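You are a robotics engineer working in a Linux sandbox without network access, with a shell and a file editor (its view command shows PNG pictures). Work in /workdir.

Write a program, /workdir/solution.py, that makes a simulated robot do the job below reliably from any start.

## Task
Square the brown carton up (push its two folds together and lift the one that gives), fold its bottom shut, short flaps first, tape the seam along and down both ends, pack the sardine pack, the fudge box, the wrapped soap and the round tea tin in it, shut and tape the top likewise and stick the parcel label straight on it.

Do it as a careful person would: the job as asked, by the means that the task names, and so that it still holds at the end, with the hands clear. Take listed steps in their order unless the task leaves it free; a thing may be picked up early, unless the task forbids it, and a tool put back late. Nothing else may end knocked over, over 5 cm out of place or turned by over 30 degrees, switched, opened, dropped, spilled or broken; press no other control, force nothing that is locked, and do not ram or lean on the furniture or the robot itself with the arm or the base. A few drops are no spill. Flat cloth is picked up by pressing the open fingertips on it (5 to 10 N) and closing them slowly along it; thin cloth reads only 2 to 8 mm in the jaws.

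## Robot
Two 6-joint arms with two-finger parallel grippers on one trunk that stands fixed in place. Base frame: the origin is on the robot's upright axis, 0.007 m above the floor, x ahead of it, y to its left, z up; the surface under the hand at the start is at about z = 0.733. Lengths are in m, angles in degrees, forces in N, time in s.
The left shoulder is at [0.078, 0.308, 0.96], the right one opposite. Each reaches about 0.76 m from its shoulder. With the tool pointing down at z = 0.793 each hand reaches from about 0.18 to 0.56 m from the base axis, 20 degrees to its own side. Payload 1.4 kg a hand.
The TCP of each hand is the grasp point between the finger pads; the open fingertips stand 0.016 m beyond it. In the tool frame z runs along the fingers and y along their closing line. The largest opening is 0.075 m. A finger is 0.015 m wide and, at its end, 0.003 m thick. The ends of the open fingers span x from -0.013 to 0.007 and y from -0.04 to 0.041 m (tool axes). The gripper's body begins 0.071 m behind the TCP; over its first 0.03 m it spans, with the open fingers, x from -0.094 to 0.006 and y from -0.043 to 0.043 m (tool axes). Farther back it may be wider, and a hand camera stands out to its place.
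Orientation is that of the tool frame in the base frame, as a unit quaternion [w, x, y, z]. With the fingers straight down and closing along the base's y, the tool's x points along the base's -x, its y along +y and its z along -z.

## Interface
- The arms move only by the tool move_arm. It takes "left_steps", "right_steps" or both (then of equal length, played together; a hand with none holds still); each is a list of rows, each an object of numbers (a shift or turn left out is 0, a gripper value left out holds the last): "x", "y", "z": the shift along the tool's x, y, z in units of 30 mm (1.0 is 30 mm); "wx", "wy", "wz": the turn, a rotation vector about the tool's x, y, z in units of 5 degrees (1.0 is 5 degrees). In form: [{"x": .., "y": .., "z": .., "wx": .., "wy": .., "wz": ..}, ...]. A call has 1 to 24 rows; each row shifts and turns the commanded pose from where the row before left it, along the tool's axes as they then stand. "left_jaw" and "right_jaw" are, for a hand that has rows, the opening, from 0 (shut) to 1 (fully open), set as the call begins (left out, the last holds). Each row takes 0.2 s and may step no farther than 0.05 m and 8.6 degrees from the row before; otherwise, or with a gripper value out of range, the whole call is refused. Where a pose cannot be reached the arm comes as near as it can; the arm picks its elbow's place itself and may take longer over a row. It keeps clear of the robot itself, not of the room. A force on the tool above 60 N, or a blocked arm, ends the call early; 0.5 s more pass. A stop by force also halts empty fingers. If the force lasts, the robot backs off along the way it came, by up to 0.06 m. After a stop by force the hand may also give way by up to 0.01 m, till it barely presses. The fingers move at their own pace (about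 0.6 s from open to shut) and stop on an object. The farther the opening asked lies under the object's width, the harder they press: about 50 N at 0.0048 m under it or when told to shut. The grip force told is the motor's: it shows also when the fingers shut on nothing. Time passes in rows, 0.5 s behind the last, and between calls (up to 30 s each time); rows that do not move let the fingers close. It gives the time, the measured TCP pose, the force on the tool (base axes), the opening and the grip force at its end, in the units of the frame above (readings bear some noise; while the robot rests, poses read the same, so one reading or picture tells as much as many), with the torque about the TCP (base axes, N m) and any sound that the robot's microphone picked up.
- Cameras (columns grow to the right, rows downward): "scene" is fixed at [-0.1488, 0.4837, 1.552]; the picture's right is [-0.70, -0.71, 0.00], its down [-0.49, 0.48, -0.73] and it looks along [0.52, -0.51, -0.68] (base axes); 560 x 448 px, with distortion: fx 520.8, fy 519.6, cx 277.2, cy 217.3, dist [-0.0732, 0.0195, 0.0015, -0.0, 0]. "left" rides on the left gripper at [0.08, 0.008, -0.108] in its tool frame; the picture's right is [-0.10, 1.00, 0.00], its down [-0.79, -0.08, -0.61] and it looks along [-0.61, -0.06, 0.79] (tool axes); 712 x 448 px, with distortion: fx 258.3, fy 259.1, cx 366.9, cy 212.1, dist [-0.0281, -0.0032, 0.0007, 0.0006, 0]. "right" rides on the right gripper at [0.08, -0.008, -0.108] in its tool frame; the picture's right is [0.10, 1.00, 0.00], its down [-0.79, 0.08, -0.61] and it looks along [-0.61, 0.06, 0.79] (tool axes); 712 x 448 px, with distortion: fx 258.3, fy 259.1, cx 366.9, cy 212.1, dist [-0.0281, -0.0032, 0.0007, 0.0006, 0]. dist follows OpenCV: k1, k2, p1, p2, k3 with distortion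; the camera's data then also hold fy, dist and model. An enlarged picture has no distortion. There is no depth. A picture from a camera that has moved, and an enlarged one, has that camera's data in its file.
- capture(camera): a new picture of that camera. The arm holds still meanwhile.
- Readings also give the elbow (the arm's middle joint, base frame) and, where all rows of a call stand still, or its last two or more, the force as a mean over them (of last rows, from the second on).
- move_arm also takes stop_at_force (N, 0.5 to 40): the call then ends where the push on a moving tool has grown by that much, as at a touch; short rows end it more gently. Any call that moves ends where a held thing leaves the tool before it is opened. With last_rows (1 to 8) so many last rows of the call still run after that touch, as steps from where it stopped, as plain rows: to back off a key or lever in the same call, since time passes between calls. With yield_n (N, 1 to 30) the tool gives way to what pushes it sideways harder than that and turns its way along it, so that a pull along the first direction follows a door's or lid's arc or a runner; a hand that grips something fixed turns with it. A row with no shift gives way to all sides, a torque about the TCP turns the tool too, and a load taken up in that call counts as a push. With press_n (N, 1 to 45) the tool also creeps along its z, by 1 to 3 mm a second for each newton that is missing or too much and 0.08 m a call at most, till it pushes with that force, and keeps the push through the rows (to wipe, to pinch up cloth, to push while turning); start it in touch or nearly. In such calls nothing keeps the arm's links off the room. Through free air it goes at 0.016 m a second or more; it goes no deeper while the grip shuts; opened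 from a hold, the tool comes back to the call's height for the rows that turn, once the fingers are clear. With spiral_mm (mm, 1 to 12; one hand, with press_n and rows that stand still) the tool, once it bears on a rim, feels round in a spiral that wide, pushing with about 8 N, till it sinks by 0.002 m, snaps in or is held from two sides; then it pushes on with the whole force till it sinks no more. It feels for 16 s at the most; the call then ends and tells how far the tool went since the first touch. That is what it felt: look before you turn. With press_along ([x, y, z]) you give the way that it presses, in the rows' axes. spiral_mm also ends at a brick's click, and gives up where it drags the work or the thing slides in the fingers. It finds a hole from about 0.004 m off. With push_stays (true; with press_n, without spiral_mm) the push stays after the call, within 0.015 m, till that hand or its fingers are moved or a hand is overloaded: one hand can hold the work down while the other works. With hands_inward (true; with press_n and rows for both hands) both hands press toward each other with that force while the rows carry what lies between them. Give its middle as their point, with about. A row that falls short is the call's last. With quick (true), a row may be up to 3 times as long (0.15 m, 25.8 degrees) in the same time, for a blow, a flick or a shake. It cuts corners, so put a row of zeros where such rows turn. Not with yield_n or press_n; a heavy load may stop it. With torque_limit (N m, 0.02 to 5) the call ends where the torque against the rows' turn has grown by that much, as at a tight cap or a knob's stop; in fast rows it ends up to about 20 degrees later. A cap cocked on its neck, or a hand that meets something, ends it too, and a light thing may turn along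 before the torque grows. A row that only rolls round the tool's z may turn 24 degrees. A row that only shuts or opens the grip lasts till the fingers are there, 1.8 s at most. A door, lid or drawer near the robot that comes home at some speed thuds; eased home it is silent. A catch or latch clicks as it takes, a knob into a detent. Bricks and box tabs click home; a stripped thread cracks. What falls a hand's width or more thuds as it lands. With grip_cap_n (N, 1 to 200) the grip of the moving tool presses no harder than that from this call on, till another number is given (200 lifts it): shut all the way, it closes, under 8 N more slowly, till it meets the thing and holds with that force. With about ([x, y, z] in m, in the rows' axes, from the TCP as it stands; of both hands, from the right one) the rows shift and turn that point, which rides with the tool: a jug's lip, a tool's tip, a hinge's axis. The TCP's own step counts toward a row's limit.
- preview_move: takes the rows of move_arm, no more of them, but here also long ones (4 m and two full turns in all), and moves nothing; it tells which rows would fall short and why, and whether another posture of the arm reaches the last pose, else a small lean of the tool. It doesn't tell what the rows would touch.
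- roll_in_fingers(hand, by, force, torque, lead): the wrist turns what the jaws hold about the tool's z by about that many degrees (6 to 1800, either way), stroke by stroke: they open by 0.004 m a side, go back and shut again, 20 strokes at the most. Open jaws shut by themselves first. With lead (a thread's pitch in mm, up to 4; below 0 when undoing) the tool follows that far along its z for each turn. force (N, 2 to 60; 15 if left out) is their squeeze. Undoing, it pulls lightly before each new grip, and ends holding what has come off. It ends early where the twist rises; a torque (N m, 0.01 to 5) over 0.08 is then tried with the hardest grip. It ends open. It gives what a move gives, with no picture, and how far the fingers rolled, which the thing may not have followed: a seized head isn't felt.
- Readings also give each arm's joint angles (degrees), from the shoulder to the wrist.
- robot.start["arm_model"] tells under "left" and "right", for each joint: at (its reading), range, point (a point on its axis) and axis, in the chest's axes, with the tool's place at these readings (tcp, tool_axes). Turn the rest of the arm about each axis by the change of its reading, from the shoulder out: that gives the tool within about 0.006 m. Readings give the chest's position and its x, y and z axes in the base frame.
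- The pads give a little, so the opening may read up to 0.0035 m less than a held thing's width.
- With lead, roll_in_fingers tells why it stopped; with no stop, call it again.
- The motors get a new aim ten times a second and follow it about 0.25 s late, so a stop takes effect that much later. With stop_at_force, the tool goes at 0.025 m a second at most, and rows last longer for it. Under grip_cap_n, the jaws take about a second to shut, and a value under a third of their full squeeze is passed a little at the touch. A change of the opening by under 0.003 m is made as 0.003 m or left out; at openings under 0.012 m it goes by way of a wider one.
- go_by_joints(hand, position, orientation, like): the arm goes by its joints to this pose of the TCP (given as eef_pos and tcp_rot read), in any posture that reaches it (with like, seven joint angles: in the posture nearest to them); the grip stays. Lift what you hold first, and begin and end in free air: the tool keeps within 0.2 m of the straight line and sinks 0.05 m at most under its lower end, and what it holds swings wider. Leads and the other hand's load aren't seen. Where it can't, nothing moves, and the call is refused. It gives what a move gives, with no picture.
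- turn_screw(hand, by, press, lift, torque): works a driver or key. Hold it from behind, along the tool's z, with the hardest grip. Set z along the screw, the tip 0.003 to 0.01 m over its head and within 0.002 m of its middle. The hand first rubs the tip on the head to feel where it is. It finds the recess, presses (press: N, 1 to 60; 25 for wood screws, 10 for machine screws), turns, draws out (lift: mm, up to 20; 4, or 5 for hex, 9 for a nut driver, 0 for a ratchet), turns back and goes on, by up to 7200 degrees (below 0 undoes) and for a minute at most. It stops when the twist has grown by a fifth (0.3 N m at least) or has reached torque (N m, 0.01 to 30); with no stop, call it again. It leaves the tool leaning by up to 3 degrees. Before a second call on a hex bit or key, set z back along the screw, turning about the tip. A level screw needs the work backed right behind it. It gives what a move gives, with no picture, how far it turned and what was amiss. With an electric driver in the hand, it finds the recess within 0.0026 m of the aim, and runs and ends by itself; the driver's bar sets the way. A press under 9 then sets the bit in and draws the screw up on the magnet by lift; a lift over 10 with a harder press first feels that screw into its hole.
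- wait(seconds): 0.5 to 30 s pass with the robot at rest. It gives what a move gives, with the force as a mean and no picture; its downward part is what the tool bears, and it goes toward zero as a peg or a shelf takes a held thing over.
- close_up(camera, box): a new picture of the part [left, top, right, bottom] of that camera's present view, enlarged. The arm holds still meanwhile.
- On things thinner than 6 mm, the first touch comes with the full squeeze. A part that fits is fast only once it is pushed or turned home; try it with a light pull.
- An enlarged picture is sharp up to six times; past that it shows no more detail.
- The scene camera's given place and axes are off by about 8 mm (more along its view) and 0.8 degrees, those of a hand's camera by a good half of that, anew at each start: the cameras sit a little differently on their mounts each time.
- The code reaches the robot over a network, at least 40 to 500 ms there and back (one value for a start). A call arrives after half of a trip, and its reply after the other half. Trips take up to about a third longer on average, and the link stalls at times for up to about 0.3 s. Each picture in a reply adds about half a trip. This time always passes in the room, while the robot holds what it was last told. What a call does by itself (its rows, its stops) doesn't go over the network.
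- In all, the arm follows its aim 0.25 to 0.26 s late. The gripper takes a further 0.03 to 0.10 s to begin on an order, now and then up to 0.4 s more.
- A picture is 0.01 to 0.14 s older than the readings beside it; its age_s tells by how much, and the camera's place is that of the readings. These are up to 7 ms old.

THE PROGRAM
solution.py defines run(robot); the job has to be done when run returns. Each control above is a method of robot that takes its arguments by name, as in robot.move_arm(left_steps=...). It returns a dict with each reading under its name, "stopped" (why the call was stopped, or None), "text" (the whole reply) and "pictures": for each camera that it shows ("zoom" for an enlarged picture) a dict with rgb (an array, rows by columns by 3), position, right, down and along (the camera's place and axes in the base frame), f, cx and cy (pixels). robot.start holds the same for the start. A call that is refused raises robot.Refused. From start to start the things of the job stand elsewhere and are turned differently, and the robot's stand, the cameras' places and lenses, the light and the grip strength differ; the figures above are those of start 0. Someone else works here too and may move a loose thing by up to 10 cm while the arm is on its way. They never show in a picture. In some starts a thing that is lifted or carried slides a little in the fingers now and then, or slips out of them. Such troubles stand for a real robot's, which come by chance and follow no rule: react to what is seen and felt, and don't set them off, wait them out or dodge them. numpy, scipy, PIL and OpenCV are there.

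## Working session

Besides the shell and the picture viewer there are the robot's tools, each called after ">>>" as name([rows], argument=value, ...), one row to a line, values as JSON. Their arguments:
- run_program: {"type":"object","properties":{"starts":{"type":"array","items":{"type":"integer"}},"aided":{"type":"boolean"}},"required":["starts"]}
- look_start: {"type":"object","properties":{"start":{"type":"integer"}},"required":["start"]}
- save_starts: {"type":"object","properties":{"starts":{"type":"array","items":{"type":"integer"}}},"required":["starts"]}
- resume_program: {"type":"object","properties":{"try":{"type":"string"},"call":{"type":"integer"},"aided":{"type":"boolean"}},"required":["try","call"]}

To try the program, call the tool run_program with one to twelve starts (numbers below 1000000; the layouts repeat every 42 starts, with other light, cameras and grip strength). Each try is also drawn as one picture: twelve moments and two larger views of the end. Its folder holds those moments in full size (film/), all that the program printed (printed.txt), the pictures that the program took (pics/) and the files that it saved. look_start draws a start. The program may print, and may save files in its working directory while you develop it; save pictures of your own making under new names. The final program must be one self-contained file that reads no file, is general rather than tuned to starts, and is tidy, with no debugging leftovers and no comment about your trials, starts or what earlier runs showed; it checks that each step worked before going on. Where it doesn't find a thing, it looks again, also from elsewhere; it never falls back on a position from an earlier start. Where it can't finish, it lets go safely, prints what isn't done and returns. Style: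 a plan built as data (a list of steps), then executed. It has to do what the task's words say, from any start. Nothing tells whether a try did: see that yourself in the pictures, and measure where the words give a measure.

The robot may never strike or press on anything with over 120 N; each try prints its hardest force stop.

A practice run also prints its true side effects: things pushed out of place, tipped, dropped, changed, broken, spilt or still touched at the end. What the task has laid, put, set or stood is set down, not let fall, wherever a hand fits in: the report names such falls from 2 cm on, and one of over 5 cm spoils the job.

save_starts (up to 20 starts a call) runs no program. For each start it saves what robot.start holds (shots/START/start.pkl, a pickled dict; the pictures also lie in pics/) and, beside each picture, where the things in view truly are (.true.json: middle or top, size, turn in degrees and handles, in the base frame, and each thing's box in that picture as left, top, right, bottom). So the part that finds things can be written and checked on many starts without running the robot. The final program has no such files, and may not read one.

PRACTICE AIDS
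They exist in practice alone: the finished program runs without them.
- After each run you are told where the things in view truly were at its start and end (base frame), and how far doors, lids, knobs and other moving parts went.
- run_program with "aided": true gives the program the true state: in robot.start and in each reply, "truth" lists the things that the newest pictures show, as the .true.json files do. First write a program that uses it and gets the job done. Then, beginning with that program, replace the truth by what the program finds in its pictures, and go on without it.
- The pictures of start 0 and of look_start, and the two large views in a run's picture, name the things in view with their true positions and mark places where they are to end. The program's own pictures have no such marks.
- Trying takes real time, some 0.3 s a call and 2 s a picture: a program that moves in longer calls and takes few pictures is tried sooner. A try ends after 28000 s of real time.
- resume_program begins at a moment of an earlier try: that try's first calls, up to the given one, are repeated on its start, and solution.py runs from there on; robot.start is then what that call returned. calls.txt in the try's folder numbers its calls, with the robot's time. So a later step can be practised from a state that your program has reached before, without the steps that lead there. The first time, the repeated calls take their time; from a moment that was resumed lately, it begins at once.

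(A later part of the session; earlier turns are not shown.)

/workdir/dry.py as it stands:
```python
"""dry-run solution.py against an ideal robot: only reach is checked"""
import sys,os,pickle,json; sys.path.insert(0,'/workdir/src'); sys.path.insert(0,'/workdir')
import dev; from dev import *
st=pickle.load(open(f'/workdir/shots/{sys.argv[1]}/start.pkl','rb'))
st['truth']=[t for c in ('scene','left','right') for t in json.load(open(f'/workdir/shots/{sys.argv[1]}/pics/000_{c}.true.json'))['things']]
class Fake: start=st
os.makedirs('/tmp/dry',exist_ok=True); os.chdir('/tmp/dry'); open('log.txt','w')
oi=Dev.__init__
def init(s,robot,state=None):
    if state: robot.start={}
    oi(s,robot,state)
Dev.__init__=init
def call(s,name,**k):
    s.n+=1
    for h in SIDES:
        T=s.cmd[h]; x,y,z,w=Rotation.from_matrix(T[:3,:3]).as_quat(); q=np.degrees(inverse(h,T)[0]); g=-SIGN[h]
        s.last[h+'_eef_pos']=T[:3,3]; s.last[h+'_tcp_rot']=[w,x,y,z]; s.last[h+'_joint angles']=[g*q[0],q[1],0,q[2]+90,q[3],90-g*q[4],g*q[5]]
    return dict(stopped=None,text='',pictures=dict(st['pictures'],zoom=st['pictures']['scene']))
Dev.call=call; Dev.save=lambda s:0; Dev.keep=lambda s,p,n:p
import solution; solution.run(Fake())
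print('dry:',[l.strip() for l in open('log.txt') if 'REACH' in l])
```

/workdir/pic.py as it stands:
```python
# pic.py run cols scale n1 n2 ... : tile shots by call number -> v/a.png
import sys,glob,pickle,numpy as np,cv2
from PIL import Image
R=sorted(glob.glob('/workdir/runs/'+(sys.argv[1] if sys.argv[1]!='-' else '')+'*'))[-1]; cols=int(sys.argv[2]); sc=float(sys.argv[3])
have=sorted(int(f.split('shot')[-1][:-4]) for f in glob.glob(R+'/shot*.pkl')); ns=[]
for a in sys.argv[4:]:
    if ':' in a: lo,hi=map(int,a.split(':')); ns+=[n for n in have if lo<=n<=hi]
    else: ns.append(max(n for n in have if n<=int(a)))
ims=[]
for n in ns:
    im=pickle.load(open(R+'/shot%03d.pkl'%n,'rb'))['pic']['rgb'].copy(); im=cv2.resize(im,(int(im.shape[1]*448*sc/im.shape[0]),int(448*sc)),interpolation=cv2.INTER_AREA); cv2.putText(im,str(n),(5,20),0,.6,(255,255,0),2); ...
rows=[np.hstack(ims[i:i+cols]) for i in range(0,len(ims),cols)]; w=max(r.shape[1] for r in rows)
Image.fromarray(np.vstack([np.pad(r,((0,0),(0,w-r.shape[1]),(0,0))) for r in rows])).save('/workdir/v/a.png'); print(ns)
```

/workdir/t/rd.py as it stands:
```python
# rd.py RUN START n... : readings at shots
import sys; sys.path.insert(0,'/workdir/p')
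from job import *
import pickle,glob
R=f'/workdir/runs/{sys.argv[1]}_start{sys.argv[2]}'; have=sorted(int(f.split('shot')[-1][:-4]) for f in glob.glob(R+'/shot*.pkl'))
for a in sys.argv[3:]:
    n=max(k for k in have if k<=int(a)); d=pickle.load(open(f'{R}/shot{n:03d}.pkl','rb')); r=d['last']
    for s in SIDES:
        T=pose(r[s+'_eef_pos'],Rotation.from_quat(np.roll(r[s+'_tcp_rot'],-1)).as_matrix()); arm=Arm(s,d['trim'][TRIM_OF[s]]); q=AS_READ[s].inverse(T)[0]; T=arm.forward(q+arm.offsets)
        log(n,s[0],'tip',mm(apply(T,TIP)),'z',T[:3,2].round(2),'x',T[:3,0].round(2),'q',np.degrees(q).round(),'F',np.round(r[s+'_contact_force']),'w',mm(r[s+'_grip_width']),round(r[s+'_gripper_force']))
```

```bash
cd /workdir && cat p/planner.py && sed -n 1,137p p/arms.py
```

```text
from rig import *

# ---------------------------------------------------------------- planning moves

# One moment of a move: a pose for each candidate, the jaws' opening, the solids to keep off,
# those that the fingertips may touch, balls that cover what is held, and the other arm's joints.
Stage = namedtuple("Stage", "poses opening solids touched held other", defaults=((), np.zeros((0, 4)), None))
Choice = namedtuple("Choice", "cost side poses index")


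def tool_turns():
    """An even spread of tool orientations, from level to straight down."""
    n = np.arange(160) + 0.5
    z = 0.05 - 1.05 * n / len(n)
    ways = np.c_[np.sqrt(1 - z * z) * np.cos(2.39996 * n), np.sqrt(1 - z * z) * np.sin(2.39996 * n), z]
    return (axes(ways, X)[:, None] @ rot(Z, np.arange(0, 360, 20))).reshape(-1, 3, 3)


ANY_TURN = tool_turns()


def tip_at(point, R):
    """Tool poses that put the fingertips at the point."""
    return pose(point - R @ TIP, R)


def balls_round(solids, frame):
    """Balls that roughly cover solids, in the given frame."""
    balls = []
    for solid in moved(inv(frame), solids):
        r = max(min(solid.half), 0.008)
        inside = np.maximum(np.array(solid.half) - r, 0) * (1 if solid.sides == 4 else 0.8)
        centres = grid(*[np.linspace(-h, h, int(2 * h / (r + 0.025)) + 2) if h > 0.005 else [0] for h in inside])
        balls.append(np.c_[apply(solid.pose, centres), np.full(len(centres), r)])
    return np.concatenate(balls)


def viewpoints(side, target, distances, elevations):
    """Tool poses whose camera sees the target just beyond the fingertips."""
    far, around, down, roll = grid(distances, range(0, 360, 15), elevations, range(0, 360, 20)).T
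    looking = rot(Z, around) @ rot(Y, down + 90)
    return pose(target - far[:, None] * looking[:, :, 2], looking @ rot(Z, roll) @ rot(X, -18)) @ inv(MOUNT[side])


def stacked(stages):
    return np.array(np.broadcast_arrays(*[np.reshape(stage.poses, (-1, 4, 4)) for stage in stages]))


def cheapest(choices):
    return min(choices, key=lambda choice: choice[0])


class Planner(Rig):
    """Knows where the things are, and finds postures and ways that keep off them."""

    def __init__(self, robot):
        super().__init__(robot)
        self.table, self.things = 0.74, {}

    def solids(self, *but):
        return [solid for name, thing in self.things.items() if name not in but for solid in shape(name, thing)]

    def cramp(self, side, Q, stage, room=None):
        """How much each ball of the arm lacks of its clearance at each joint vector: 0 for nothing, 1 at a touch."""
        hand = np.vstack(hand_parts(stage.opening) + [stage.held])
        centres, radii = self.arms[side].balls(Q, hand)
        behind = np.ones(len(radii))
        behind[:len(hand)] = np.r_[TIP[2] - hand[:len(hand) - len(stage.held), 2], np.full(len(stage.held), 0.009)]
        want = np.clip(0.3 * behind, 0.004, 0.022) if room is None else np.full(len(radii), room)
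        firm = (behind > 0.01) | (room is not None)
        lack = np.maximum(1 - (centres[..., 2] - radii - self.table - 1.5 * (room or 0)) / want, 0) * firm
        lack = np.maximum(lack, 1.2 - off_trunk(side, Q - self.arms[side].offsets, hand) / 0.024)
        flat = centres.reshape(-1, len(radii), 3)
        middles = flat.mean(0)
        sweep = np.linalg.norm(flat - middles, axis=2).max(0) + radii + want
        for solids, counted in ((stage.solids, True), (stage.touched, firm)):
            for solid in solids:
                near = np.flatnonzero((distance(middles, solid) < sweep) & counted)
                if len(near):
                    lack[..., near] = np.maximum(lack[..., near], 1 - (distance(centres[..., near, :], solid) - radii[near]) / want[near])
        big = np.flatnonzero((radii > 0.0075) | (behind < 0.005))
        own = big[big < len(hand)]
        upper = carry(self.arms[side].frames(Q)[1], np.outer([0, 0.06, 0.12, 0.18], [0, 0, 1, 0]))
        for others, size in ((upper, 0.045), (SHOULDER[side] + POLE, 0.062)):
            apart = np.linalg.norm(centres[..., own, None, :] - others[..., None, :, :], axis=-1).min(-1) - radii[own] - size
            lack[..., own] = np.maximum(lack[..., own], 1.5 - apart / 0.03)
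        if stage.other is not None:
            other = OTHER[side]
            others, sizes = self.arms[other].balls(stage.other, np.vstack(hand_parts(self.opening(other)) + [self.load[other].balls]))
            mine, others = centres[..., big, :], np.vstack([others, SHOULDER[other] + POLE])
            radii, sizes = (r + 0.008 * (r > 0.033) for r in (radii[big], np.r_[sizes, [0.056] * len(POLE)]))
            apart = np.sqrt(np.maximum((mine ** 2).sum(-1)[..., None] + (others ** 2).sum(-1) - 2 * mine @ others.T, 0))
            lack[..., big] = np.maximum(lack[..., big], 1 - ((apart - sizes).min(-1) - radii) / (0.03 + min(room or 0, 0.03)))
        return lack

    def rate(self, side, stages, prefer=0.0, stay=0.01, slack=np.inf):
        """What each candidate costs in reach and clearance; those that cannot come within slack of the best get no cost."""
        Q, margin = self.arms[side].inverse(stacked(stages))
        margin = np.minimum(margin, 84 - np.degrees(np.abs(Q[..., 4]))).min(0)
        cost = prefer + 2 * np.maximum(0, 1 - margin / 20) ** 2 + (12 - margin) * (margin < 2) + stay * ((Q[0] - self.aim[side]) ** 2).sum(-1)
        cost = cost + 10 * (np.abs(np.diff(Q, axis=0)) > 2.2).any((0, 2))
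        order, total = np.argsort(cost), np.full(len(cost), np.inf)
        for first in range(0, min(len(order), 1500), 150):
            batch = order[first:first + 150]
            if first and cost[batch[0]] > min(total.min() + slack, cost.min() + 10):
                break
            lack = np.array([self.cramp(side, q[batch], stage).max(-1) for q, stage in zip(Q, stages)])
            total[batch] = cost[batch] + 4 * lack.max(0) ** 2
            if total[batch].min() == total.min():  #D
                n = total[batch].argmin()  #D
                self.why = (side, round(total.min(), 2), "margin", round(margin[batch[n]]), "lack", lack[:, n].round(1), "q", np.degrees(Q[0, batch[n]]).round())  #D
        return total

    def choose(self, side, stages, prefer=0.0, stay=0.01):
        """The candidate that is best within reach and clear of things at all stages."""
        total = self.rate(side, stages, prefer, stay, -0.2)
        WHYS[total.min()] = self.why  #D
        return Choice(total.min(), side, stacked(stages)[:, total.argmin()], total.argmin())

    def route(self, side, goal, stage):
        """Joint vectors, a row apart, along a smooth way to the goal that keeps off everything."""
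        start, chance = self.aim[side], np.random.default_rng(int(10 * self.reply["time"]))

        def ways(bows, count):
            u = (0.5 - 0.5 * np.cos(np.linspace(0, math.pi, count)))[:, None]
            return start + u * (goal - start) + np.hstack([9 * u * (1 - u) ** 3, 16 * (u - u * u) ** 2, 9 * u ** 3 * (1 - u)]) @ bows

        ends = self.cramp(side, np.array([start, goal]), stage, 0.03)
        ends = np.maximum(ends, np.minimum(0.3, ends.max(1, keepdims=True)))
        places = self.arms[side].forward(np.array([start, goal]))[:, :3, 3]

        def costs(bows):
            Q = ways(bows, 26)[:, 1:-1]
            away = np.linalg.norm(self.arms[side].forward(Q)[..., None, :3, 3] - places, axis=-1)
            lack = np.maximum(self.cramp(side, Q, stage, 0.03) - (ends * np.clip(1.1 - away[..., None] / 0.15, 0, 1)).max(-2), 0).max(-1)
            low = np.minimum(np.maximum(self.arms[side].limits()[0] + 0.1, [-3, -1.3, -1.2, -3, -1.3, -3]), np.minimum(start, goal))
            high = np.maximum(np.minimum(self.arms[side].limits()[1] - 0.1, [3, 3, 3, 3, 1.3, 3]), np.maximum(start, goal))
            beyond = np.maximum(0, np.maximum(low - Q, Q - high)).sum((1, 2))
            length = np.linalg.norm(np.diff(Q, axis=1) * [1, 1, 1, 0.5, 0.5, 0.3], axis=2).sum(1)
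            return 5 * (lack ** 2).sum(1) + 20 * beyond, length, lack.max(1)

        raised = np.array([[0, -0.3, 0, 0.3, 0, 0], [0, 0, -0.3, 0.3, 0, 0], [0, -0.3, -0.1, 0, 0, 0], [0, -0.3, 0.15, 0, 0, 0]])
        bows = np.concatenate([np.zeros((1, 3, 6))] + [raised[:, None] * np.array(shares)[:, None] * size for size in (0.4, 1, 1.8)
                                                       for shares in ((1, 0, 0), (0, 0, 1), (0.8, 0, 0.8))])
        for width in (0.3, 0.2, 0.4, 0.15, 0.3, 0.1, 0.15, 0.07, 0.05, 0.03):
            harm, length, worst = costs(bows)
            order = np.argsort(harm + length)
            best = bows[order[0]]
            if harm[order[0]] < 0.1:
                break
            noise = chance.normal(size=(50, 3, 6)) * width * chance.uniform(0.1, 1, (50, 3, 1))
            bows = np.concatenate([bows[order[:5]], bows[order[np.arange(50) % 5]] * chance.uniform(0.8, 1.1, (50, 1, 1)) + noise])
        if harm[order[0]] > 0.3:  #D
            log("   route", side, "harm", harm[order[0]], "worst", worst[order[0]], "ends", ends, "length", length[order[0]])  #D
        if worst[order[0]] > 0.9:
            raise Failed(f"the {side} arm has no free way")
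        Q = ways(best, 100)
        far, turned = gap(self.arms[side].forward(Q[:-1]), self.arms[side].forward(Q[1:]))
        rows = np.r_[0, np.cumsum(np.max([far / 0.04, turned / 7, np.abs(np.diff(Q, axis=0)).max(1) / 0.17], 0))]
        at = np.linspace(0, rows[-1], int(rows[-1]) + 2)[1:]
        return np.transpose([np.interp(np.r_[at[:-1], rows[-1] - min(0.3, 0.3 * rows[-1]), rows[-1]], rows, column) for column in Q.T])

    def go(self, side, goal, opening=None, but=()):
        """Take a hand through free air to a pose."""
        widest = max(self.opening(side), opening or 0)
        stage = Stage(goal, widest, self.solids(*but), (), self.load[side].balls, self.joints(OTHER[side]))
        self.bias[side] = np.zeros(6)
        self.play({side: self.route(side, self.arms[side].inverse(goal)[0], stage)}, jaws=None if opening is None else {side: opening})
        if not self.load[side].weight:
            self.learn_friction(side)

    def drawn_back(self, side, start, up):
        """A pose this much higher that the hand can go straight to."""
        steps = np.c_[grid((-0.06, -0.03, 0, 0.03, 0.06), (-0.06, -0.03, 0, 0.03, 0.06)), np.full(25, up)]
        stages = [Stage(pose(share * steps) @ start, self.opening(side), (), self.solids(), self.load[side].balls, self.joints(OTHER[side]))
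                  for share in (0.3, 0.6, 1)]
        return self.choose(side, stages, 5 * np.hypot(*steps[:, :2].T)).poses[-1]

    def lookout(self, side, target, far=0.42, aside=0.3):
        """Take a hand out of the other's way, to where its camera sees the target."""
        poses = viewpoints(side, target, far * np.array([0.7, 0.85, 1, 1.15, 1.3]), (35, 45, 55, 65, 75))
        eyes = (poses @ MOUNT[side])[:, :3, 3] - target
        prefer = (30 * (np.linalg.norm(eyes, axis=1) - far) ** 2 + 4 * (unit(eyes)[:, 2] - 0.75) ** 2
                  + 60 * np.maximum(0, aside - SIGN[side] * (poses[:, 1, 3] - target[1])) ** 2
                  + 200 * np.maximum(0, self.table + 0.24 - poses[:, 2, 3]) ** 2 + 200 * np.maximum(0, 0.15 - poses[:, 0, 3]) ** 2)
        Q, margin = self.arms[side].inverse(poses)
        fair = margin > min(0, margin.max() - 5)
        poses, prefer = poses[fair], prefer[fair]
        parts = self.arms[side].balls(Q[fair], hand_parts(0)[3])[0] - target
        prefer += np.maximum(0, 1 - np.linalg.norm(np.cross(parts, unit(self.scene["position"] - target)), axis=2) / 0.2).mean(1) * 3
        stage = Stage(poses, OPEN, self.solids(), (), self.load[side].balls, self.joints(OTHER[side]))
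        self.go(side, self.choose(side, [stage], prefer, 0.03).poses[0])
from geometry import *

# ---------------------------------------------------------------- the robot's build

SIDES = ("left", "right")
SIGN = {"left": 1.0, "right": -1.0}
OTHER = {"left": "right", "right": "left"}

# Joint vectors are in radians: base yaw, three pitches, wrist yaw, roll; all right-handed,
# and zero with the upper arm upright and the rest pointing ahead.
UPPER, FORE, FORE_UP, WRIST, HAND, HAND_SIDE = 0.264, 0.245, 0.06, 0.074, 0.1663, 0.044
LINKS = pose([[0, 0, 0], [0.02, 0, 0], [0, 0, UPPER], [FORE, 0, FORE_UP], [WRIST, 0, 0], [0, 0, 0]])
JOINT_AXES = (2, 1, 1, 1, 2, 0)
TOOL = pose([HAND, 0, -HAND_SIDE], np.column_stack([-Z, Y, X]))
SHOULDER = {side: np.array([0.06, 0.3 * SIGN[side], 0.96]) for side in SIDES}
LOW = {"left": np.radians([-173, -88, -88, -88, -88, -118]), "right": np.radians([-148, -88, -88, -88, -88, -118])}
HIGH = {"left": np.radians([148, 118, 85, 88, 88, 118]), "right": np.radians([173, 118, 85, 88, 88, 118])}
STIFFNESS = np.array([80.0, 80, 80, 10, 10, 10])
FRICTION = np.radians([0.4, 1.0, 1.0, 1.2, 1.2, 1.2])
MOUNT = {side: pose([0.08, 0.008 * s, -0.108], axes([-0.61, -0.06 * s, 0.79], [-0.1 * s, 1, 0])) for side, s in SIGN.items()}
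TRUE_AT = np.radians([0, 10, 16, 64, 0, 0])
TIP = np.array([-0.003, 0.0, 0.016])
ARM_BALLS = {1: np.array([(0, 0, 0.065, 0.042), (0, 0, 0.13, 0.042), (0, 0, 0.2, 0.042)]),
             2: np.array([(0, 0, 0, 0.055), (0.06, 0, 0.06, 0.045), (0.12, 0, 0.06, 0.038), (0.18, 0, 0.06, 0.038)]),
             3: np.array([(0, 0, 0, 0.045), (0.03, 0, 0.05, 0.035), (0.074, 0, 0.06, 0.037)])}
POLE = np.outer([-0.09, -0.04, 0.02], Z)
TRUNK = [Solid(pose([0, 0, 0.82]), (0.165, 0.42, 0.036)), Solid(pose([-0.05, 0, 1.2]), (0.05, 0.1, 0.4))]


def hand_parts(opening):
    """Balls (x, y, z, radius) in the tool frame that cover the two fingers, the body, the motor and the camera."""
    finger = []
    for s in (0.0, 0.2, 0.45, 0.7, 0.95):
        r = 0.0015 + 0.011 * s
        finger += [(x, opening / 2 + r, 0.0145 - 0.078 * s, r) for x in np.linspace(0.005 - r, r - 0.010 - 0.078 * s, 2 + (s > 0.5))]
    return [np.array(finger), np.array(finger) * [1, -1, 1, 1],
            grid((-0.008, -0.044, -0.080), (-0.029, 0.029), [-0.085], [0.016]),
            grid([-0.044], [0], (-0.12, -0.15, -0.175), [0.032]),
            np.vstack([grid((0.005, 0.023, 0.041, 0.059), [0], [-0.122], [0.008]), (0.088, 0, -0.118, 0.018)])]


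def carry(T, balls):
    """Centres of balls that ride on one pose or many."""
    return balls[:, :3] @ np.swapaxes(T[..., :3, :3], -1, -2) + T[..., None, :3, 3]


class Arm:
    """An arm's geometry. Its trim holds the offsets of its joints, and nudges of its camera and of its stand.

    The stand is placed so that the offsets leave the TCP where it is read in the posture TRUE_AT.
    Joint vectors, poses and trims may be single or come in arrays."""

    def __init__(self, side, trim=np.zeros(18)):
        self.side, self.offsets, self.mount = side, trim[..., :6], MOUNT[side] @ nudge(trim[..., 6:12])
        self.stand = pose(SHOULDER[side])
        read, bare = (self.forward(q)[..., :3, 3] for q in (TRUE_AT, TRUE_AT + self.offsets))
        self.stand = pose(read) @ nudge(trim[..., 12:]) @ pose(-bare) @ self.stand

    def frames(self, q):
        """Frames of the six links and of the tool."""
        q = np.asarray(q)
        T, frames, cos, sin = self.stand, [], np.cos(q), np.sin(q)
        for n, k in enumerate(JOINT_AXES):
            M = LINKS[n] + np.zeros(q.shape[:-1] + (1, 1))
            i, j = (k + 1) % 3, (k + 2) % 3
            M[..., i, i], M[..., j, j], M[..., j, i], M[..., i, j] = cos[..., n], cos[..., n], sin[..., n], -sin[..., n]
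            T = T @ M
            frames.append(T)
        return frames + [T @ TOOL]

    def forward(self, q):
        return self.frames(q)[-1]

    def jacobian(self, q, point):
        """How a point of the tool shifts with each joint."""
        frames = self.frames(q)
        w = np.stack([F[..., :3, k] for F, k in zip(frames, JOINT_AXES)], -1)
        return np.cross(w, apply(frames[-1], point)[..., None] - np.stack([F[..., :3, 3] for F in frames[:6]], -1), axis=-2)

    def inverse(self, T):
        """Joints for tool poses, and their least margin to a limit in degrees (below 0: out of reach)."""
        T = inv(self.stand) @ T
        x, y, z = (np.moveaxis(T[..., :3, k], -1, 0) for k in range(3))
        w = np.moveaxis(apply(T, [-HAND_SIDE, 0, -HAND]), -1, 0)
        q1 = np.arctan2(w[1], w[0])
        c, s = np.cos(q1), np.sin(q1)
        pitch = np.arctan2(-z[2], c * z[0] + s * z[1])
        q5 = np.arcsin(np.clip(c * z[1] - s * z[0], -1, 1))
        r = np.hypot(w[0], w[1]) - 0.02 - WRIST * np.cos(pitch)
        h = w[2] + WRIST * np.sin(pitch)
        fore, d = math.hypot(FORE, FORE_UP), np.hypot(r, h)
        bend = np.arccos(np.clip((d * d - UPPER ** 2 - fore ** 2) / (2 * UPPER * fore), -1, 1))
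        q2 = np.arctan2(r, h) - np.arctan2(fore * np.sin(bend), UPPER + fore * np.cos(bend))
        q3 = bend - math.pi / 2 + math.atan2(FORE_UP, FORE)
        q4 = wrap(pitch - q2 - q3, 2 * math.pi)
        up = np.array([c * np.sin(pitch), s * np.sin(pitch), np.cos(pitch)])
        q = np.stack([q1, q2, q3, q4, q5, np.arctan2((up * y).sum(0), -(up * x).sum(0))], -1)
        low, high = self.limits()
        return q, np.minimum(np.degrees(np.minimum(q - low, high - q).min(-1)), 500 * (UPPER + fore - d))

    def limits(self):
        return LOW[self.side] + np.maximum(self.offsets, 0), HIGH[self.side] + np.minimum(self.offsets, 0)

    def balls(self, q, hand):
        """Centres and radii of the balls that cover the arm, after those of its hand."""
        frames = self.frames(q)
        groups = [(frames[6], hand)] + [(frames[k], balls) for k, balls in ARM_BALLS.items()]
        return np.concatenate([carry(*group) for group in groups], -2), np.concatenate([balls[:, 3] for _, balls in groups])

    def lumps(self, q, opening, own_camera):
        """Convex groups of balls that hide things from a camera."""
        frames = self.frames(q)
        parts = hand_parts(opening)
        parts[:3] = [part * [1, 1, 1, 0] + np.c_[0 * r, 0.3 * r * np.sign(part[:, 1]), 0 * r, 1.3 * r] for part in parts[:3] for r in [part[:, 3]]]
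        groups = [(frames[6], part) for part in parts[:4 if own_camera else 5]]
        groups += [(frames[0], np.array([(0, 0, -0.1, 0.05), (0.01, 0, 0, 0.055)])), (frames[2], ARM_BALLS[2]),
                   (frames[1], np.array([(0, 0, 0, 0.045), (0, 0, UPPER, 0.045)])), (frames[3], ARM_BALLS[3])]
        return [(carry(*group), group[1][:, 3] + (0.003 if own_camera else 0.01)) for group in groups]


AS_READ = {side: Arm(side) for side in SIDES}


def off_trunk(side, Q, hand):
    """How far each ball of an arm is from the trunk, as the robot itself reckons it from these joint readings."""
    centres, radii = AS_READ[side].balls(Q, hand)
    return np.min([distance(centres, solid) for solid in TRUNK], 0) - radii


def admissible(side, Q, opening):
    """The nearest joint vectors that the robot will take as a command."""
    for _ in range(2):
        room = off_trunk(side, Q[:, None] + 0.001 * np.eye(7, 6), np.vstack(hand_parts(opening))).min(-1)
        slope = (room[:, :6] - room[:, 6:]) / 0.001
        Q = Q + slope * np.clip(0.006 - room[:, 6:], 0, 0.02) / ((slope ** 2).sum(1, keepdims=True) + 0.001)
    least = np.maximum(LOW[side], np.radians([-180, -90, -74, -90, -86, -120]))
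    return np.clip(Q, least + 0.02, HIGH[side] - [0.02, 0.02, 0.02, 0.02, 0.05, 0.02])
```

```bash
cd /workdir && ls runs/086_start4/pics | awk -F_ '$1>=574 && $1<=612' | grep png | tr '\n' ' '; python3 pic.py 086_start4 3 1.0 575:577; cat t/dry.py; grep -n "^59[0-6]" runs/086_start4/calls.txt | cut -c1-200; python3 t/rd.py 086 4 577 592 596 | cut -c1-400
```

```text
605_left.png 606_right.png 607_zoom.png [575, 576, 577]
from common import *
from survey import *
import copy
LAY=pickle.load(open('/workdir/t/lay.pkl','rb')); st=pickle.load(open('/workdir/shots/9/start.pkl','rb'))
def make(cls,n):
    class Fake:
        start=st; Refused=KeyError; t=0
        def move_arm(s,**k):
            s.t+=.7+.2*max([len(b) for a,b in k.items() if 'steps' in a]+[0]); r=dict(j.reply,stopped=None,text='',time=s.t)
            for h in SIDES:
                T=AS_READ[h].forward(j.aim[h]); r[h+'_eef_pos']=T[:3,3]; r[h+'_tcp_rot']=np.roll(Rotation.from_matrix(T[:3,:3]).as_quat(),1)
                if h+'_jaw' in k: r[h+'_grip_width']=max(k[h+'_jaw']*.075,getattr(j,'fake_width',.003))
            return r
        wait=move_arm
    class Dry(cls):
        def shoot(s,*a,**k): pass
        look=shoot
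        def watch(s,*g,**k):
            if g: s.things['carton']=g[0]
            return s.carton
        def close_look(s,side,name): j.fake_width=2*GOODS[name][1][1] if name in GOODS else .022; return True
        def review(s): pass
        def check_held(s,side): pass
        def pinch(s,*a): j.fake_width=.003; cls.pinch(s,*a)
    j=Dry(Fake()); j.table,j.things=copy.deepcopy(LAY[n]); j.home=dict(j.things)
    feet=corners([s for s in j.solids() if s.colour]); j.free=cv2.convexHull(feet[feet[:,2]<j.table+.02,:2].astype(np.float32))[:,0].astype(float)
    j.step_back(); return j
def from_ck(cls,path):
    j=make(cls,3)
    with open('/workdir/runs/'+path,'rb') as f: pickle.load(f); d=pickle.load(f)[0]
    j.__dict__.update(d); return j
590:590 915.1 s move_arm
591:591 916.8 s move_arm
592:592 918.3 s move_arm
593:593 919.7 s move_arm
594:594 920.8 s move_arm
595:595 922.3 s move_arm
596:596 923.4 s move_arm
577 l tip [460 -168 939] z [-0.14 -0.92 -0.35] x [0.15 0.33 -0.93] q [-37 47 -22 11 -56 42] F [-2 1 22] w 0 44
577 r tip [462 -248 1.12e+03] z [0.75 0.58 -0.33] x [-0.43 0.03 -0.9] q [-12 -10 16 23 47 -3] F [2 -1 2] w 22 60
577 l tip [460 -168 939] z [-0.14 -0.92 -0.35] x [0.15 0.33 -0.93] q [-37 47 -22 11 -56 42] F [-2 1 22] w 0 44
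577 r tip [462 -248 1.12e+03] z [0.75 0.58 -0.33] x [-0.43 0.03 -0.9] q [-12 -10 16 23 47 -3] F [2 -1 2] w 22 60
577 l tip [460 -168 939] z [-0.14 -0.92 -0.35] x [0.15 0.33 -0.93] q [-37 47 -22 11 -56 42] F [-2 1 22] w 0 44
577 r tip [462 -248 1.12e+03] z [0.75 0.58 -0.33] x [-0.43 0.03 -0.9] q [-12 -10 16 23 47 -3] F [2 -1 2] w 22 60
```

View /workdir/v/a.png

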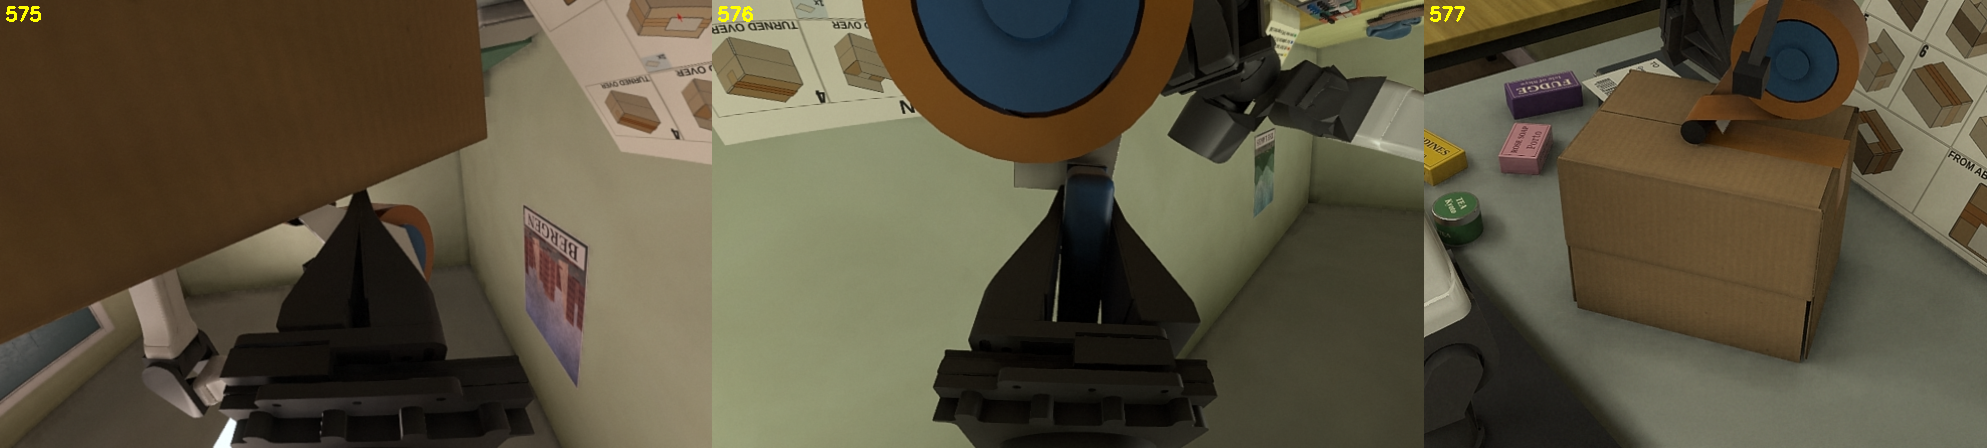

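```bash
cd /workdir && cat p/harness.py; cat t/rd.py; grep -n "tape gun" -A12 p/models.py | sed -n 1,60p
```

```text
"""development harness: logging, truth comparison, overlays, checkpoints for resume"""
import os,glob,pickle,time,json,traceback
import trace_dev
from models import *
from PIL import Image
TRUE={'tape gun':'blue tape gun','tea tin':'round tea tin','feeder':'parcel label','label':'parcel label','leaflet':'carton leaflet'}
class H: n=0; stop=99; fails=0; most=99; index=0; T={}; job=None; t0=time.time(); c0=time.process_time(); k=0; pics=True; shots=[]
def write(s):
    with open('log.txt','a') as f: print(H.n,s,file=f)
def note(r):
    for t in r.get('truth',[]): H.T[t['name'].replace('brown carton ','')]=dict(t,n=H.n)
def on_call(rig,name,r):
    H.n+=1; note(r)
    ex=[l[:150] for l in r['text'].split('\n') if l and not l.startswith(('time','stops so far','stopped in','left_','right_','chest','taken','heard')) and 'joints allow' not in l and 'times; it has' not in l]
    snd=[l[7:] for l in r['text'].split('\n') if l.startswith('heard')]
    if snd and 'rip' not in snd[0] and 'snap' not in snd[0]: log('  HEARD',snd)
    if (ex and name!='close_up') or r['stopped']: log('  call',name,r['stopped'],ex)
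    for k,p in r.get('pictures',{}).items():
        with open(f'shot{H.n:03d}.pkl','wb') as f: pickle.dump(dict(pic=p,last={a:b for a,b in (r if 'left_eef_pos' in r else rig.reply).items() if a!='pictures'},T=H.T,trim=rig.trim),f)
def true_carton(T=None):
    T=T or H.T; ws=[(T[w+' wall']['n'],T[w+' wall']['now'] if w!='back' else 180-T[w+' wall']['now']) for w in ('left','right','back') if w+' wall' in T]
    if not ws: return None
    form=np.array([max(ws)[1]]+[T.get(f'{w} {e} flap',{'now':0})['now'] for w,e in HINGES[1:]]); A=[];B=[];n=[]
    for k,s in carton_plates(Thing(pose(),form)).items():
        name='brown carton' if k=='front' else k+' wall' if isinstance(k,str) else f'{k[0]} {k[1]} flap'
        if name in T: A.append(s.pose[:3,3]);B.append(T[name]['centre']);n.append(T[name]['n'])
    m=np.array(n)>=sorted(n)[-3]; A=np.array(A)[m];B=np.array(B)[m]
    R=Rotation.align_vectors(B-B.mean(0),A-A.mean(0))[0].as_matrix()
    return Thing(pose(B.mean(0)-R@A.mean(0),R),form)
def true_thing(name):
    if name=='carton': return true_carton()
    t=H.T.get(TRUE.get(name,name))
    if t is None or name=='leaflet': return None
    T=pose(t['centre'],rot(Z,t['yaw']+90*(name in('feeder','label'))))
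    return Thing(T@pose([.1405,-.0495,0]) if name=='tape gun' else T,[t['size'][0]/2/GOODS[name][1][0]] if name in GOODS else [])
def say_carton(c): B=c.pose; return (mm(B[:3,3]-[0,0,H.job.table]),'yaw',round(heading(B[:3,0])),'roll',round(math.degrees(math.atan2(B[2,1],B[2,2]))),'pitch',round(math.degrees(math.asin(B[2,0]))),'c',round(c.form[0]),'top',np.round(c.form[1:5]),'bot',np.round(c.form[5:]))
def truth(tag='',name='carton'):
    t=true_thing(name)
    if t is None: return log('   ',tag) if tag else None
    log('   ',tag,'TRUE',*(say_carton(t) if name=='carton' else (name,mm(t.pose[:3,3]-[0,0,H.job.table]),round(heading(t.pose[:3,0])),'tilt',H.T[TRUE.get(name,name)].get('tilt'))))
def draw(view,eye,solids):
    img=view.rgb.copy(); img[view.clear<0.5]=img[view.clear<0.5]*[1,1,0.8]+[0,0,35]
    P,o,w,inner=outline(view,eye,solids,TRUNK[:1],0.008)
    for (u,v),i in zip(view.project(P,eye),inner): cv2.circle(img,(int(u*16),int(v*16)),12,(255,255,0) if i else (0,255,0),-1,cv2.LINE_AA,4)
    return img,len(P)
def on_fit(name,views,eyes,solids,score):
    if not H.pics: return
    I=[draw(v,e,solids) for v,e in zip(views,eyes)]
    if len(I)>3: I=sorted(I,key=lambda i:-i[1])[:3]
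    h=max(i[0].shape[0] for i in I); img=np.hstack([np.pad(i[0],((0,h-i[0].shape[0]),(0,0),(0,0))) for i in I]); H.k+=1
    cv2.putText(img,f'{H.n} {name} {score:.2f}',(5,25),0,0.8,(255,255,255),2); Image.fromarray(img).save(f'o{H.n:03d}_{H.k:03d}_{name.replace(" ","")}.jpg',quality=90)
def on_seen(job,name,views,seen):
    on_fit(name,views,seen.fit.eyes,shape(name,seen.thing),seen.score); t=true_thing(name); s=seen.thing; e=()
    if t is not None:
        dy=wrap(heading(s.pose[:3,0])-heading(t.pose[:3,0]),180 if name in GOODS else 360)*(name!='tea tin')
        e=('ERR',mm(s.pose[:3,3]-t.pose[:3,3]),round(dy,1),np.round(np.array(s.form)-(t.form if name!='label' else 0),2 if name in GOODS else 0))
    log('  seen',name,'%.2f/%.2f'%(seen.score,seen.fit.match),seen.fit.count,*(say_carton(s) if name=='carton' else (mm(s.pose[:3,3]-[0,0,job.table]),round(heading(s.pose[:3,0])))),*e)
def on_held(name,thing):
    t=H.T.get(TRUE.get(name,name))
    if t is None or H.n-t['n']>3: return ''
    if name!='tape gun': return 'ERR',mm(thing.pose[:3,3]-t['centre'])
    G=thing.pose; e=apply(G,[-.1405,.0495,0])-t['centre']; e2=apply(G,[-.234,.0326,0])-t.get('handles',[[0,0,0]])[0]
    return 'ERR',mm(e),'roller',mm(2.5*e-1.5*e2)
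def key(r): return np.r_[r['time'],r['left_joint angles'],r['right_joint angles']]
def checkpoint(job,index,label=''):
    d={k:v for k,v in job.__dict__.items() if k!='robot'}; d['reply']={k:v for k,v in job.reply.items() if k!='pictures'}
    with open(f'ck{H.n:04d}.pkl','wb') as f: pickle.dump(key(job.reply),f); pickle.dump((d,index,H.n,H.T),f)
    log('STEP',index,label,'| sim',round(job.reply['time']),'wall',round(time.time()-H.t0),'cpu',round(time.process_time()-H.c0)); return index>=H.stop
def on_failed(job,n,label,failure):
    log('FAILED',label,failure,[f'{f.name}:{f.lineno}' for f in traceback.extract_tb(failure.__traceback__)[1:]]); H.fails+=1
    job.look(); truth('at failure'); return H.fails>=H.most
def restore(job):
    H.job=job; trace_dev.hooks.update(log=write,call=on_call,fit=on_fit,seen=on_seen,truth=truth,held=on_held,checkpoint=checkpoint,failed=on_failed,start=lambda:H.index); r=job.robot.start; index=0; name=''
    if r['time']>0:
        fs=sorted(glob.glob('/workdir/runs/*_'+os.getcwd().split('_')[-1]+'/ck????.pkl'))[::-1]
        e=[np.abs(pickle.load(open(f,'rb'))-key(r)).sum() for f in fs]; name=fs[int(np.argmin(e))],min(e)
        with open(name[0],'rb') as f: pickle.load(f); d,index,H.n,H.T=pickle.load(f)
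        job.__dict__.update(dict(dict(shut=set(),packed={}),**d))
    note(r); log('begin',time.strftime('%X'),name); H.index=index; return index
def begin(cls,robot):
    if robot.start['time']>0: job=cls.__new__(cls); job.robot=robot
    else: job=cls(robot)
    return job,restore(job)
# rd.py RUN START n... : readings at shots
import sys; sys.path.insert(0,'/workdir/p')
from job import *
import pickle,glob
R=f'/workdir/runs/{sys.argv[1]}_start{sys.argv[2]}'; have=sorted(int(f.split('shot')[-1][:-4]) for f in glob.glob(R+'/shot*.pkl'))
for a in sys.argv[3:]:
    n=max(k for k in have if k<=int(a)); d=pickle.load(open(f'{R}/shot{n:03d}.pkl','rb')); r=d['last']
    for s in SIDES:
        T=pose(r[s+'_eef_pos'],Rotation.from_quat(np.roll(r[s+'_tcp_rot'],-1)).as_matrix()); arm=Arm(s,d['trim'][TRIM_OF[s]]); q=AS_READ[s].inverse(T)[0]; T=arm.forward(q+arm.offsets)
        log(n,s[0],'tip',mm(apply(T,TIP)),'z',T[:3,2].round(2),'x',T[:3,0].round(2),'q',np.degrees(q).round(),'F',np.round(r[s+'_contact_force']),'w',mm(r[s+'_grip_width']),round(r[s+'_gripper_force']))
20:# The tape gun's frame: origin in the roller, x away from the handle, y towards the roll.
21-ROLL, HANDLE, GUN_MIDDLE, ROLLER = np.array([-0.1073, 0.0578, 0.002]), np.array([-0.23, 0.031, 0]), np.array([-0.115, 0.045, 0]), 0.013
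22-
23-# The label's frame: x from its free end towards the feeder's back. Its form is the angle by which it droops beyond the free end.
24-LABEL, LABEL_CREASE, FEEDER_HEIGHT = (0.057, 0.038, 0.0003), -0.015 * X, 0.0745
25-
26-
27-def carton_plates(carton):
28-    """Walls and flaps, each with x along the crease, y outward and z away from the middle or the crease."""
29-    B, form = carton
30-    turns = rot(Z, np.array([-form[0], 0, 180 - form[0], 180]))
31-    along, across = (LENGTH - CARD) * X / 2, (WIDTH - CARD) * turns[2, :, 0] / 2
32-    walls = B @ pose(np.array([along, across, -along, -across]) + across - (WIDTH - CARD) * Y / 2, turns) @ pose(CARD / 2 * Y)
--
65:        "tape gun": [Solid(pose(ROLL), (0.053, 0.053, 0.024), "orange", 24), Solid(pose(ROLL), (0.0355, 0.0355, 0.026), "blue", 24),
66-                     Solid(pose(HANDLE), (0.0635, 0.011, 0.014), "blue"), Solid(pose([-0.022, 0.008, 0]), (0.035, 0.018, 0.027))],
67-        "feeder": [Solid(pose(), LABEL, "white"), Solid(pose([0.0305, 0, -0.038]), (0.053, 0.059, 0.0365), "dark")],
68-        "leaflet": [Solid(turn(Y, 29.5) @ pose(0.152 * Z), (0.001, 0.212, 0.152), "white"),
69-                    Solid(turn(Y, 29.5) @ pose([0.045, 0, 0.14]), (0.04, 0.19, 0.13))]}[name])
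70-
71-
72-def stances(name, table):
73-    """The ways in which a thing may lie on the table, at the base frame's axis."""
74-    if name == "carton":
75-        return [Thing(pose((table + (WIDTH + CARD) / 2) * Z, rot(X, 90)), np.array([2.0] + [0] * 8))]
76-    if name in GOODS:
77-        half = GOODS[name][1]
--
79:    return [Thing(pose((table + {"tape gun": 0.029, "feeder": FEEDER_HEIGHT, "leaflet": -0.007}[name]) * Z))]
80-
81-
82-Sighting = namedtuple("Sighting", "thing score spread fit")
83-
84-
85-def refit(name, views, thing, blockers=(), shift=0.015, twist=6.0, lift=0.001, tilt=0.2, form=None, **options):
86-    """Fit a thing to the views, starting from where it is thought to be."""
87-    def placed(v):
88-        return Thing(pose(thing.pose[:3, 3] + v[:3], expm(np.radians(v[3:6])) @ thing.pose[:3, :3]), v[6:])
89-
90-    form = np.full(len(thing.form), 0.05) if form is None else form
91-    spacing = {"carton": 0.012, "leaflet": 0.025}.get(name, 0.006)
```

```bash
cd /workdir && cat p/handler.py
```

```text
from survey import *

# ---------------------------------------------------------------- keeping track of the things, picking and placing

FAIR, DOABLE = 3.0, 9.0
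GUN_WEIGHT = 5.0


def ground(T, table):
    """The level frame on the table under a pose, with x along its heading."""
    return pose([*T[:2, 3], table], rot(Z, heading(T[:3, 0])))


def resting(carton, table):
    """The carton, let down or raised till it touches the table."""
    return carton._replace(pose=pose((table - corners(shape("carton", carton))[:, 2].min()) * Z) @ carton.pose)


def astray(name, one, other):
    """How far a thing in one state sticks out of where it is in the other."""
    first, second = (shape(name, thing) for thing in (one, other))
    points = np.concatenate([corners([s]) if s.sides == 4 else apply(s.pose, np.r_[np.eye(3), -np.eye(3)] * s.half) for s in first])
    return np.min([distance(points, solid) for solid in second], 0).max()


def cheapest_of(first_costs, plan, most=120):
    """Make plans in the order of their first costs for as long as that may pay. Gives the least sum of costs and its plan."""
    best = np.inf, None
    for n in np.argsort(first_costs)[:most]:
        if first_costs[n] + 0.5 < best[0]:
            cost, made = plan(n)
            best = cheapest([best, (first_costs[n] + cost, made)])
    return best


class Handler(Surveyor):
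    """Keeps track of the things, which may be moved meanwhile, and of what the hands hold."""

    def __init__(self, robot):
        super().__init__(robot)
        self.shut, self.packed = set(), {}

    @property
    def carton(self):
        return self.things["carton"]

    def find_near(self, name, views):
        """The best sighting of a loose thing where it was, or else round about."""
        thing, blockers = self.things[name], self.blockers(name)
        seen = refit(name, views, thing, blockers, form=np.full(len(thing.form), 0.02))
        if seen.score < 0.45:
            area = np.repeat(thing.pose[:2, 3], 2) + [-0.16, 0.16, -0.16, 0.16]
            ways = [way._replace(form=thing.form) for way in stances(name, self.table)]
            seen = max(seen, search(name, views, ways, area, blockers, lift=0.003, form=np.full(len(thing.form), 0.02)), key=lambda s: s.score + 0.08 * (s is seen))
        return seen

    def review(self):
        """Look over the bench, and note which of the loose things have been moved."""
        names = (self.things.keys() & self.home.keys()) - {"carton", "leaflet", *self.packed}
        views = self.look() if names else []
        for name in names:
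            seen = self.find_near(name, views)
            if seen.score > 0.45 and astray(name, seen.thing, self.things[name]) > 0.012:
                peek("seen", self, name, views, seen)  #D
                self.things[name] = seen.thing

    def hold(self, side, name, thing, grip):
        """From now on the thing, given in the tool's frame, rides with the hand."""
        self.things.pop(name, None)
        weight, middle = (GUN_WEIGHT, apply(thing.pose, GUN_MIDDLE)) if name == "tape gun" else (0.8 * (name in GOODS), TIP)
        self.load[side] = Load(balls_round(shape(name, thing), pose()), weight, middle, TIP, name, thing, grip)

    def check_held(self, side):
        """See that the hand still has its thing, and how that sits in the jaws by now."""
        load, hand = self.load[side], self.hand(side)
        if self.opening(side) < 0.012:
            raise Failed(f"the {load.name} slipped out of the jaws")

        def slid(v, frame=hand):
            return load.thing._replace(pose=frame @ nudge(v) @ load.thing.pose)

        views = self.look(around=corners(shape(load.name, slid(np.zeros(6)))))
        result = fit(views, lambda v: shape(load.name, slid(v)), np.zeros(6), [0.006, 0.002, 0.006, 0.02, 0.15, 0.02], self.blockers(), 0.006)
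        peek("fit", load.name, views, result.eyes, shape(load.name, slid(result.values)), result.match)  #D
        log("   held", load.name, result.match, result.count, mm(result.values[:3]), np.degrees(result.values[3:]).round(), peek("held", load.name, slid(result.values)))  #D
        if result.match > 0.4:
            self.hold(side, load.name, slid(result.values, pose()), load.grip @ inv(nudge(result.values)))

    def unload(self, side):
        load = self.load[side]
        if load.name:
            self.things[load.name] = load.thing._replace(pose=self.hand(side) @ load.thing.pose)
        self.load[side] = Load()

    def release(self, side, opening):
        self.unload(side)
        self.ease(side)
        self.grip(side, opening)

    def make_way(self, choice):
        """Take the other hand away if it is near where this one is to go."""
        other, Q = OTHER[choice.side], self.arms[choice.side].inverse(choice.poses)[0]
        mine, theirs = (self.arms[side].balls(q, hand_parts(0)[2])[0].reshape(-1, 3) for side, q in ((choice.side, Q), (other, self.joints(other))))
        if np.linalg.norm(mine[:, None] - theirs, axis=2).min() < 0.22:
            self.lookout(other, choice.poses[-1][:3, 3], 0.5, 0.42)

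    def fit_carton(self, views, guess, play):
        """Fit the carton, and try other angles for each flap that doesn't show where it should."""
        options = dict(blockers=self.blockers("carton"), lift=0.002, tilt=1.0)
        seen = refit("carton", views, guess, form=play, **options)
        for n, hinge in enumerate(HINGES[1:], 1):
            if play[n] > 5 and seen.fit.proof[3 + n] < 8 * (hinge[0] in LONG) and seen.score > SEEN:
                others = [refit("carton", views, bent(seen.thing, {hinge: a}), shift=0.003, twist=1, form=np.where(np.arange(9) == n, 15, 2),
                                spans=(20, 8, 4), **options) for a in range(0, 121, 24)]
                seen = max([seen] + others, key=lambda s: s.fit.proof.sum() + 3 * (s is seen))
        return seen

    def watch(self, *guesses, free=SIDES):
        """Look at the carton, and take the best fit from these guesses of its state. The free hands may move to see more."""
        guesses = guesses or [self.carton]
        middle = guesses[0].pose[:3, 3]
        plays = [0.2 if end in self.shut else 4 * 2 ** (up * guesses[0].pose[2, 2]) for end, up in ENDS.items()]
        play = np.r_[1 if self.shut else 8, np.repeat(plays, 4)]
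        for attempt in range(3):
            for side in free if attempt else ():
                self.lookout(side, middle, 0.3 + 0.12 * attempt, 0.3 - 0.1 * attempt)
            views = self.look(around=None if attempt else middle + 1.2 * (corners(shape("carton", guesses[0])) - middle))
            found = [self.fit_carton(views, guess, play) for guess in guesses]
            for guess in guesses if max(seen.score for seen in found) < 0.55 else ():
                way = guess._replace(pose=inv(ground(guess.pose, 0)) @ guess.pose)
                yaws = heading(guess.pose[:3, 0]) + np.arange(-80, 81, 10)
                for place in likely_places(views, shape("carton", way), np.repeat(middle[:2], 2) + [-0.2, 0.2, -0.2, 0.2], yaws, 3):
                    found.append(self.fit_carton(views, way._replace(pose=place @ way.pose), play))
            seen = max(found, key=lambda s: s.score)
            peek("seen", self, "carton", views, seen)  #D
            if seen.score > 0.5 - 0.05 * attempt:
                self.things["carton"] = seen.thing
                return seen.thing
        raise Failed("the carton is not as it should be")

    def find_carton(self):
        """Find the carton, on whichever face it has come to rest and however far it is open."""
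        stiff = flap_angles(self.carton, SHORT, "bottom").min() > 60
        ways = grid([90], (0, 90, 180, 270)) if stiff else grid((2, 25, 50, 75, 100), (90, 180))
        guesses = [bent(self.carton, {"corner": corner})._replace(pose=ground(self.carton.pose, 0) @ turn(X, roll)) for corner, roll in ways]
        return self.watch(*[resting(guess, self.table) for guess in [self.carton] + guesses])

    def check_still(self, carton, within=0.012):
        """With the hands about to touch it: see that the carton is where it was."""
        far, turned = gap(self.watch(carton, free=()).pose, carton.pose)
        if far > within or turned > 5:
            raise Failed("the carton was moved")

    def step_back(self, *sides):
        for side in sides or SIDES:
            self.lookout(side, self.carton.pose[:3, 3])

    def crowding(self, places, solids, others, room, overhang):
        """What it costs to move solids by each of these poses: for nearness to the others and to the rim of the free table."""
        balls = balls_round(solids, pose())
        centres = carry(places, balls)
        near = np.min([(distance(centres, solid) - balls[:, 3]).min(-1) for solid in others], 0)
        outward = unit(np.roll(self.free, -1, 0) - self.free)[:, ::-1] * [1, -1]
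        beyond = (centres[..., :2] @ outward.T - (outward * self.free).sum(1)).max((-1, -2))
        return 6 * np.maximum(0, 1 - near / room) ** 2 + 20 * (near < 0) + 5 * (near < room / 4) + (np.maximum(0, beyond) / overhang) ** 2

    def come_to(self, choices, openings=(0.0, 0.0), most=DOABLE):
        """Take each hand through free air to the first pose of its choice, and settle it there."""
        for choice in choices:
            if choice.cost > most:
                raise Failed(f"the {choice.side} hand lacks reach or room")
        for choice, opening in zip(choices, openings):
            self.go(choice.side, choice.poses[0], opening)
        self.creep({choice.side: choice.poses[0] for choice in choices}, tries=2)
```

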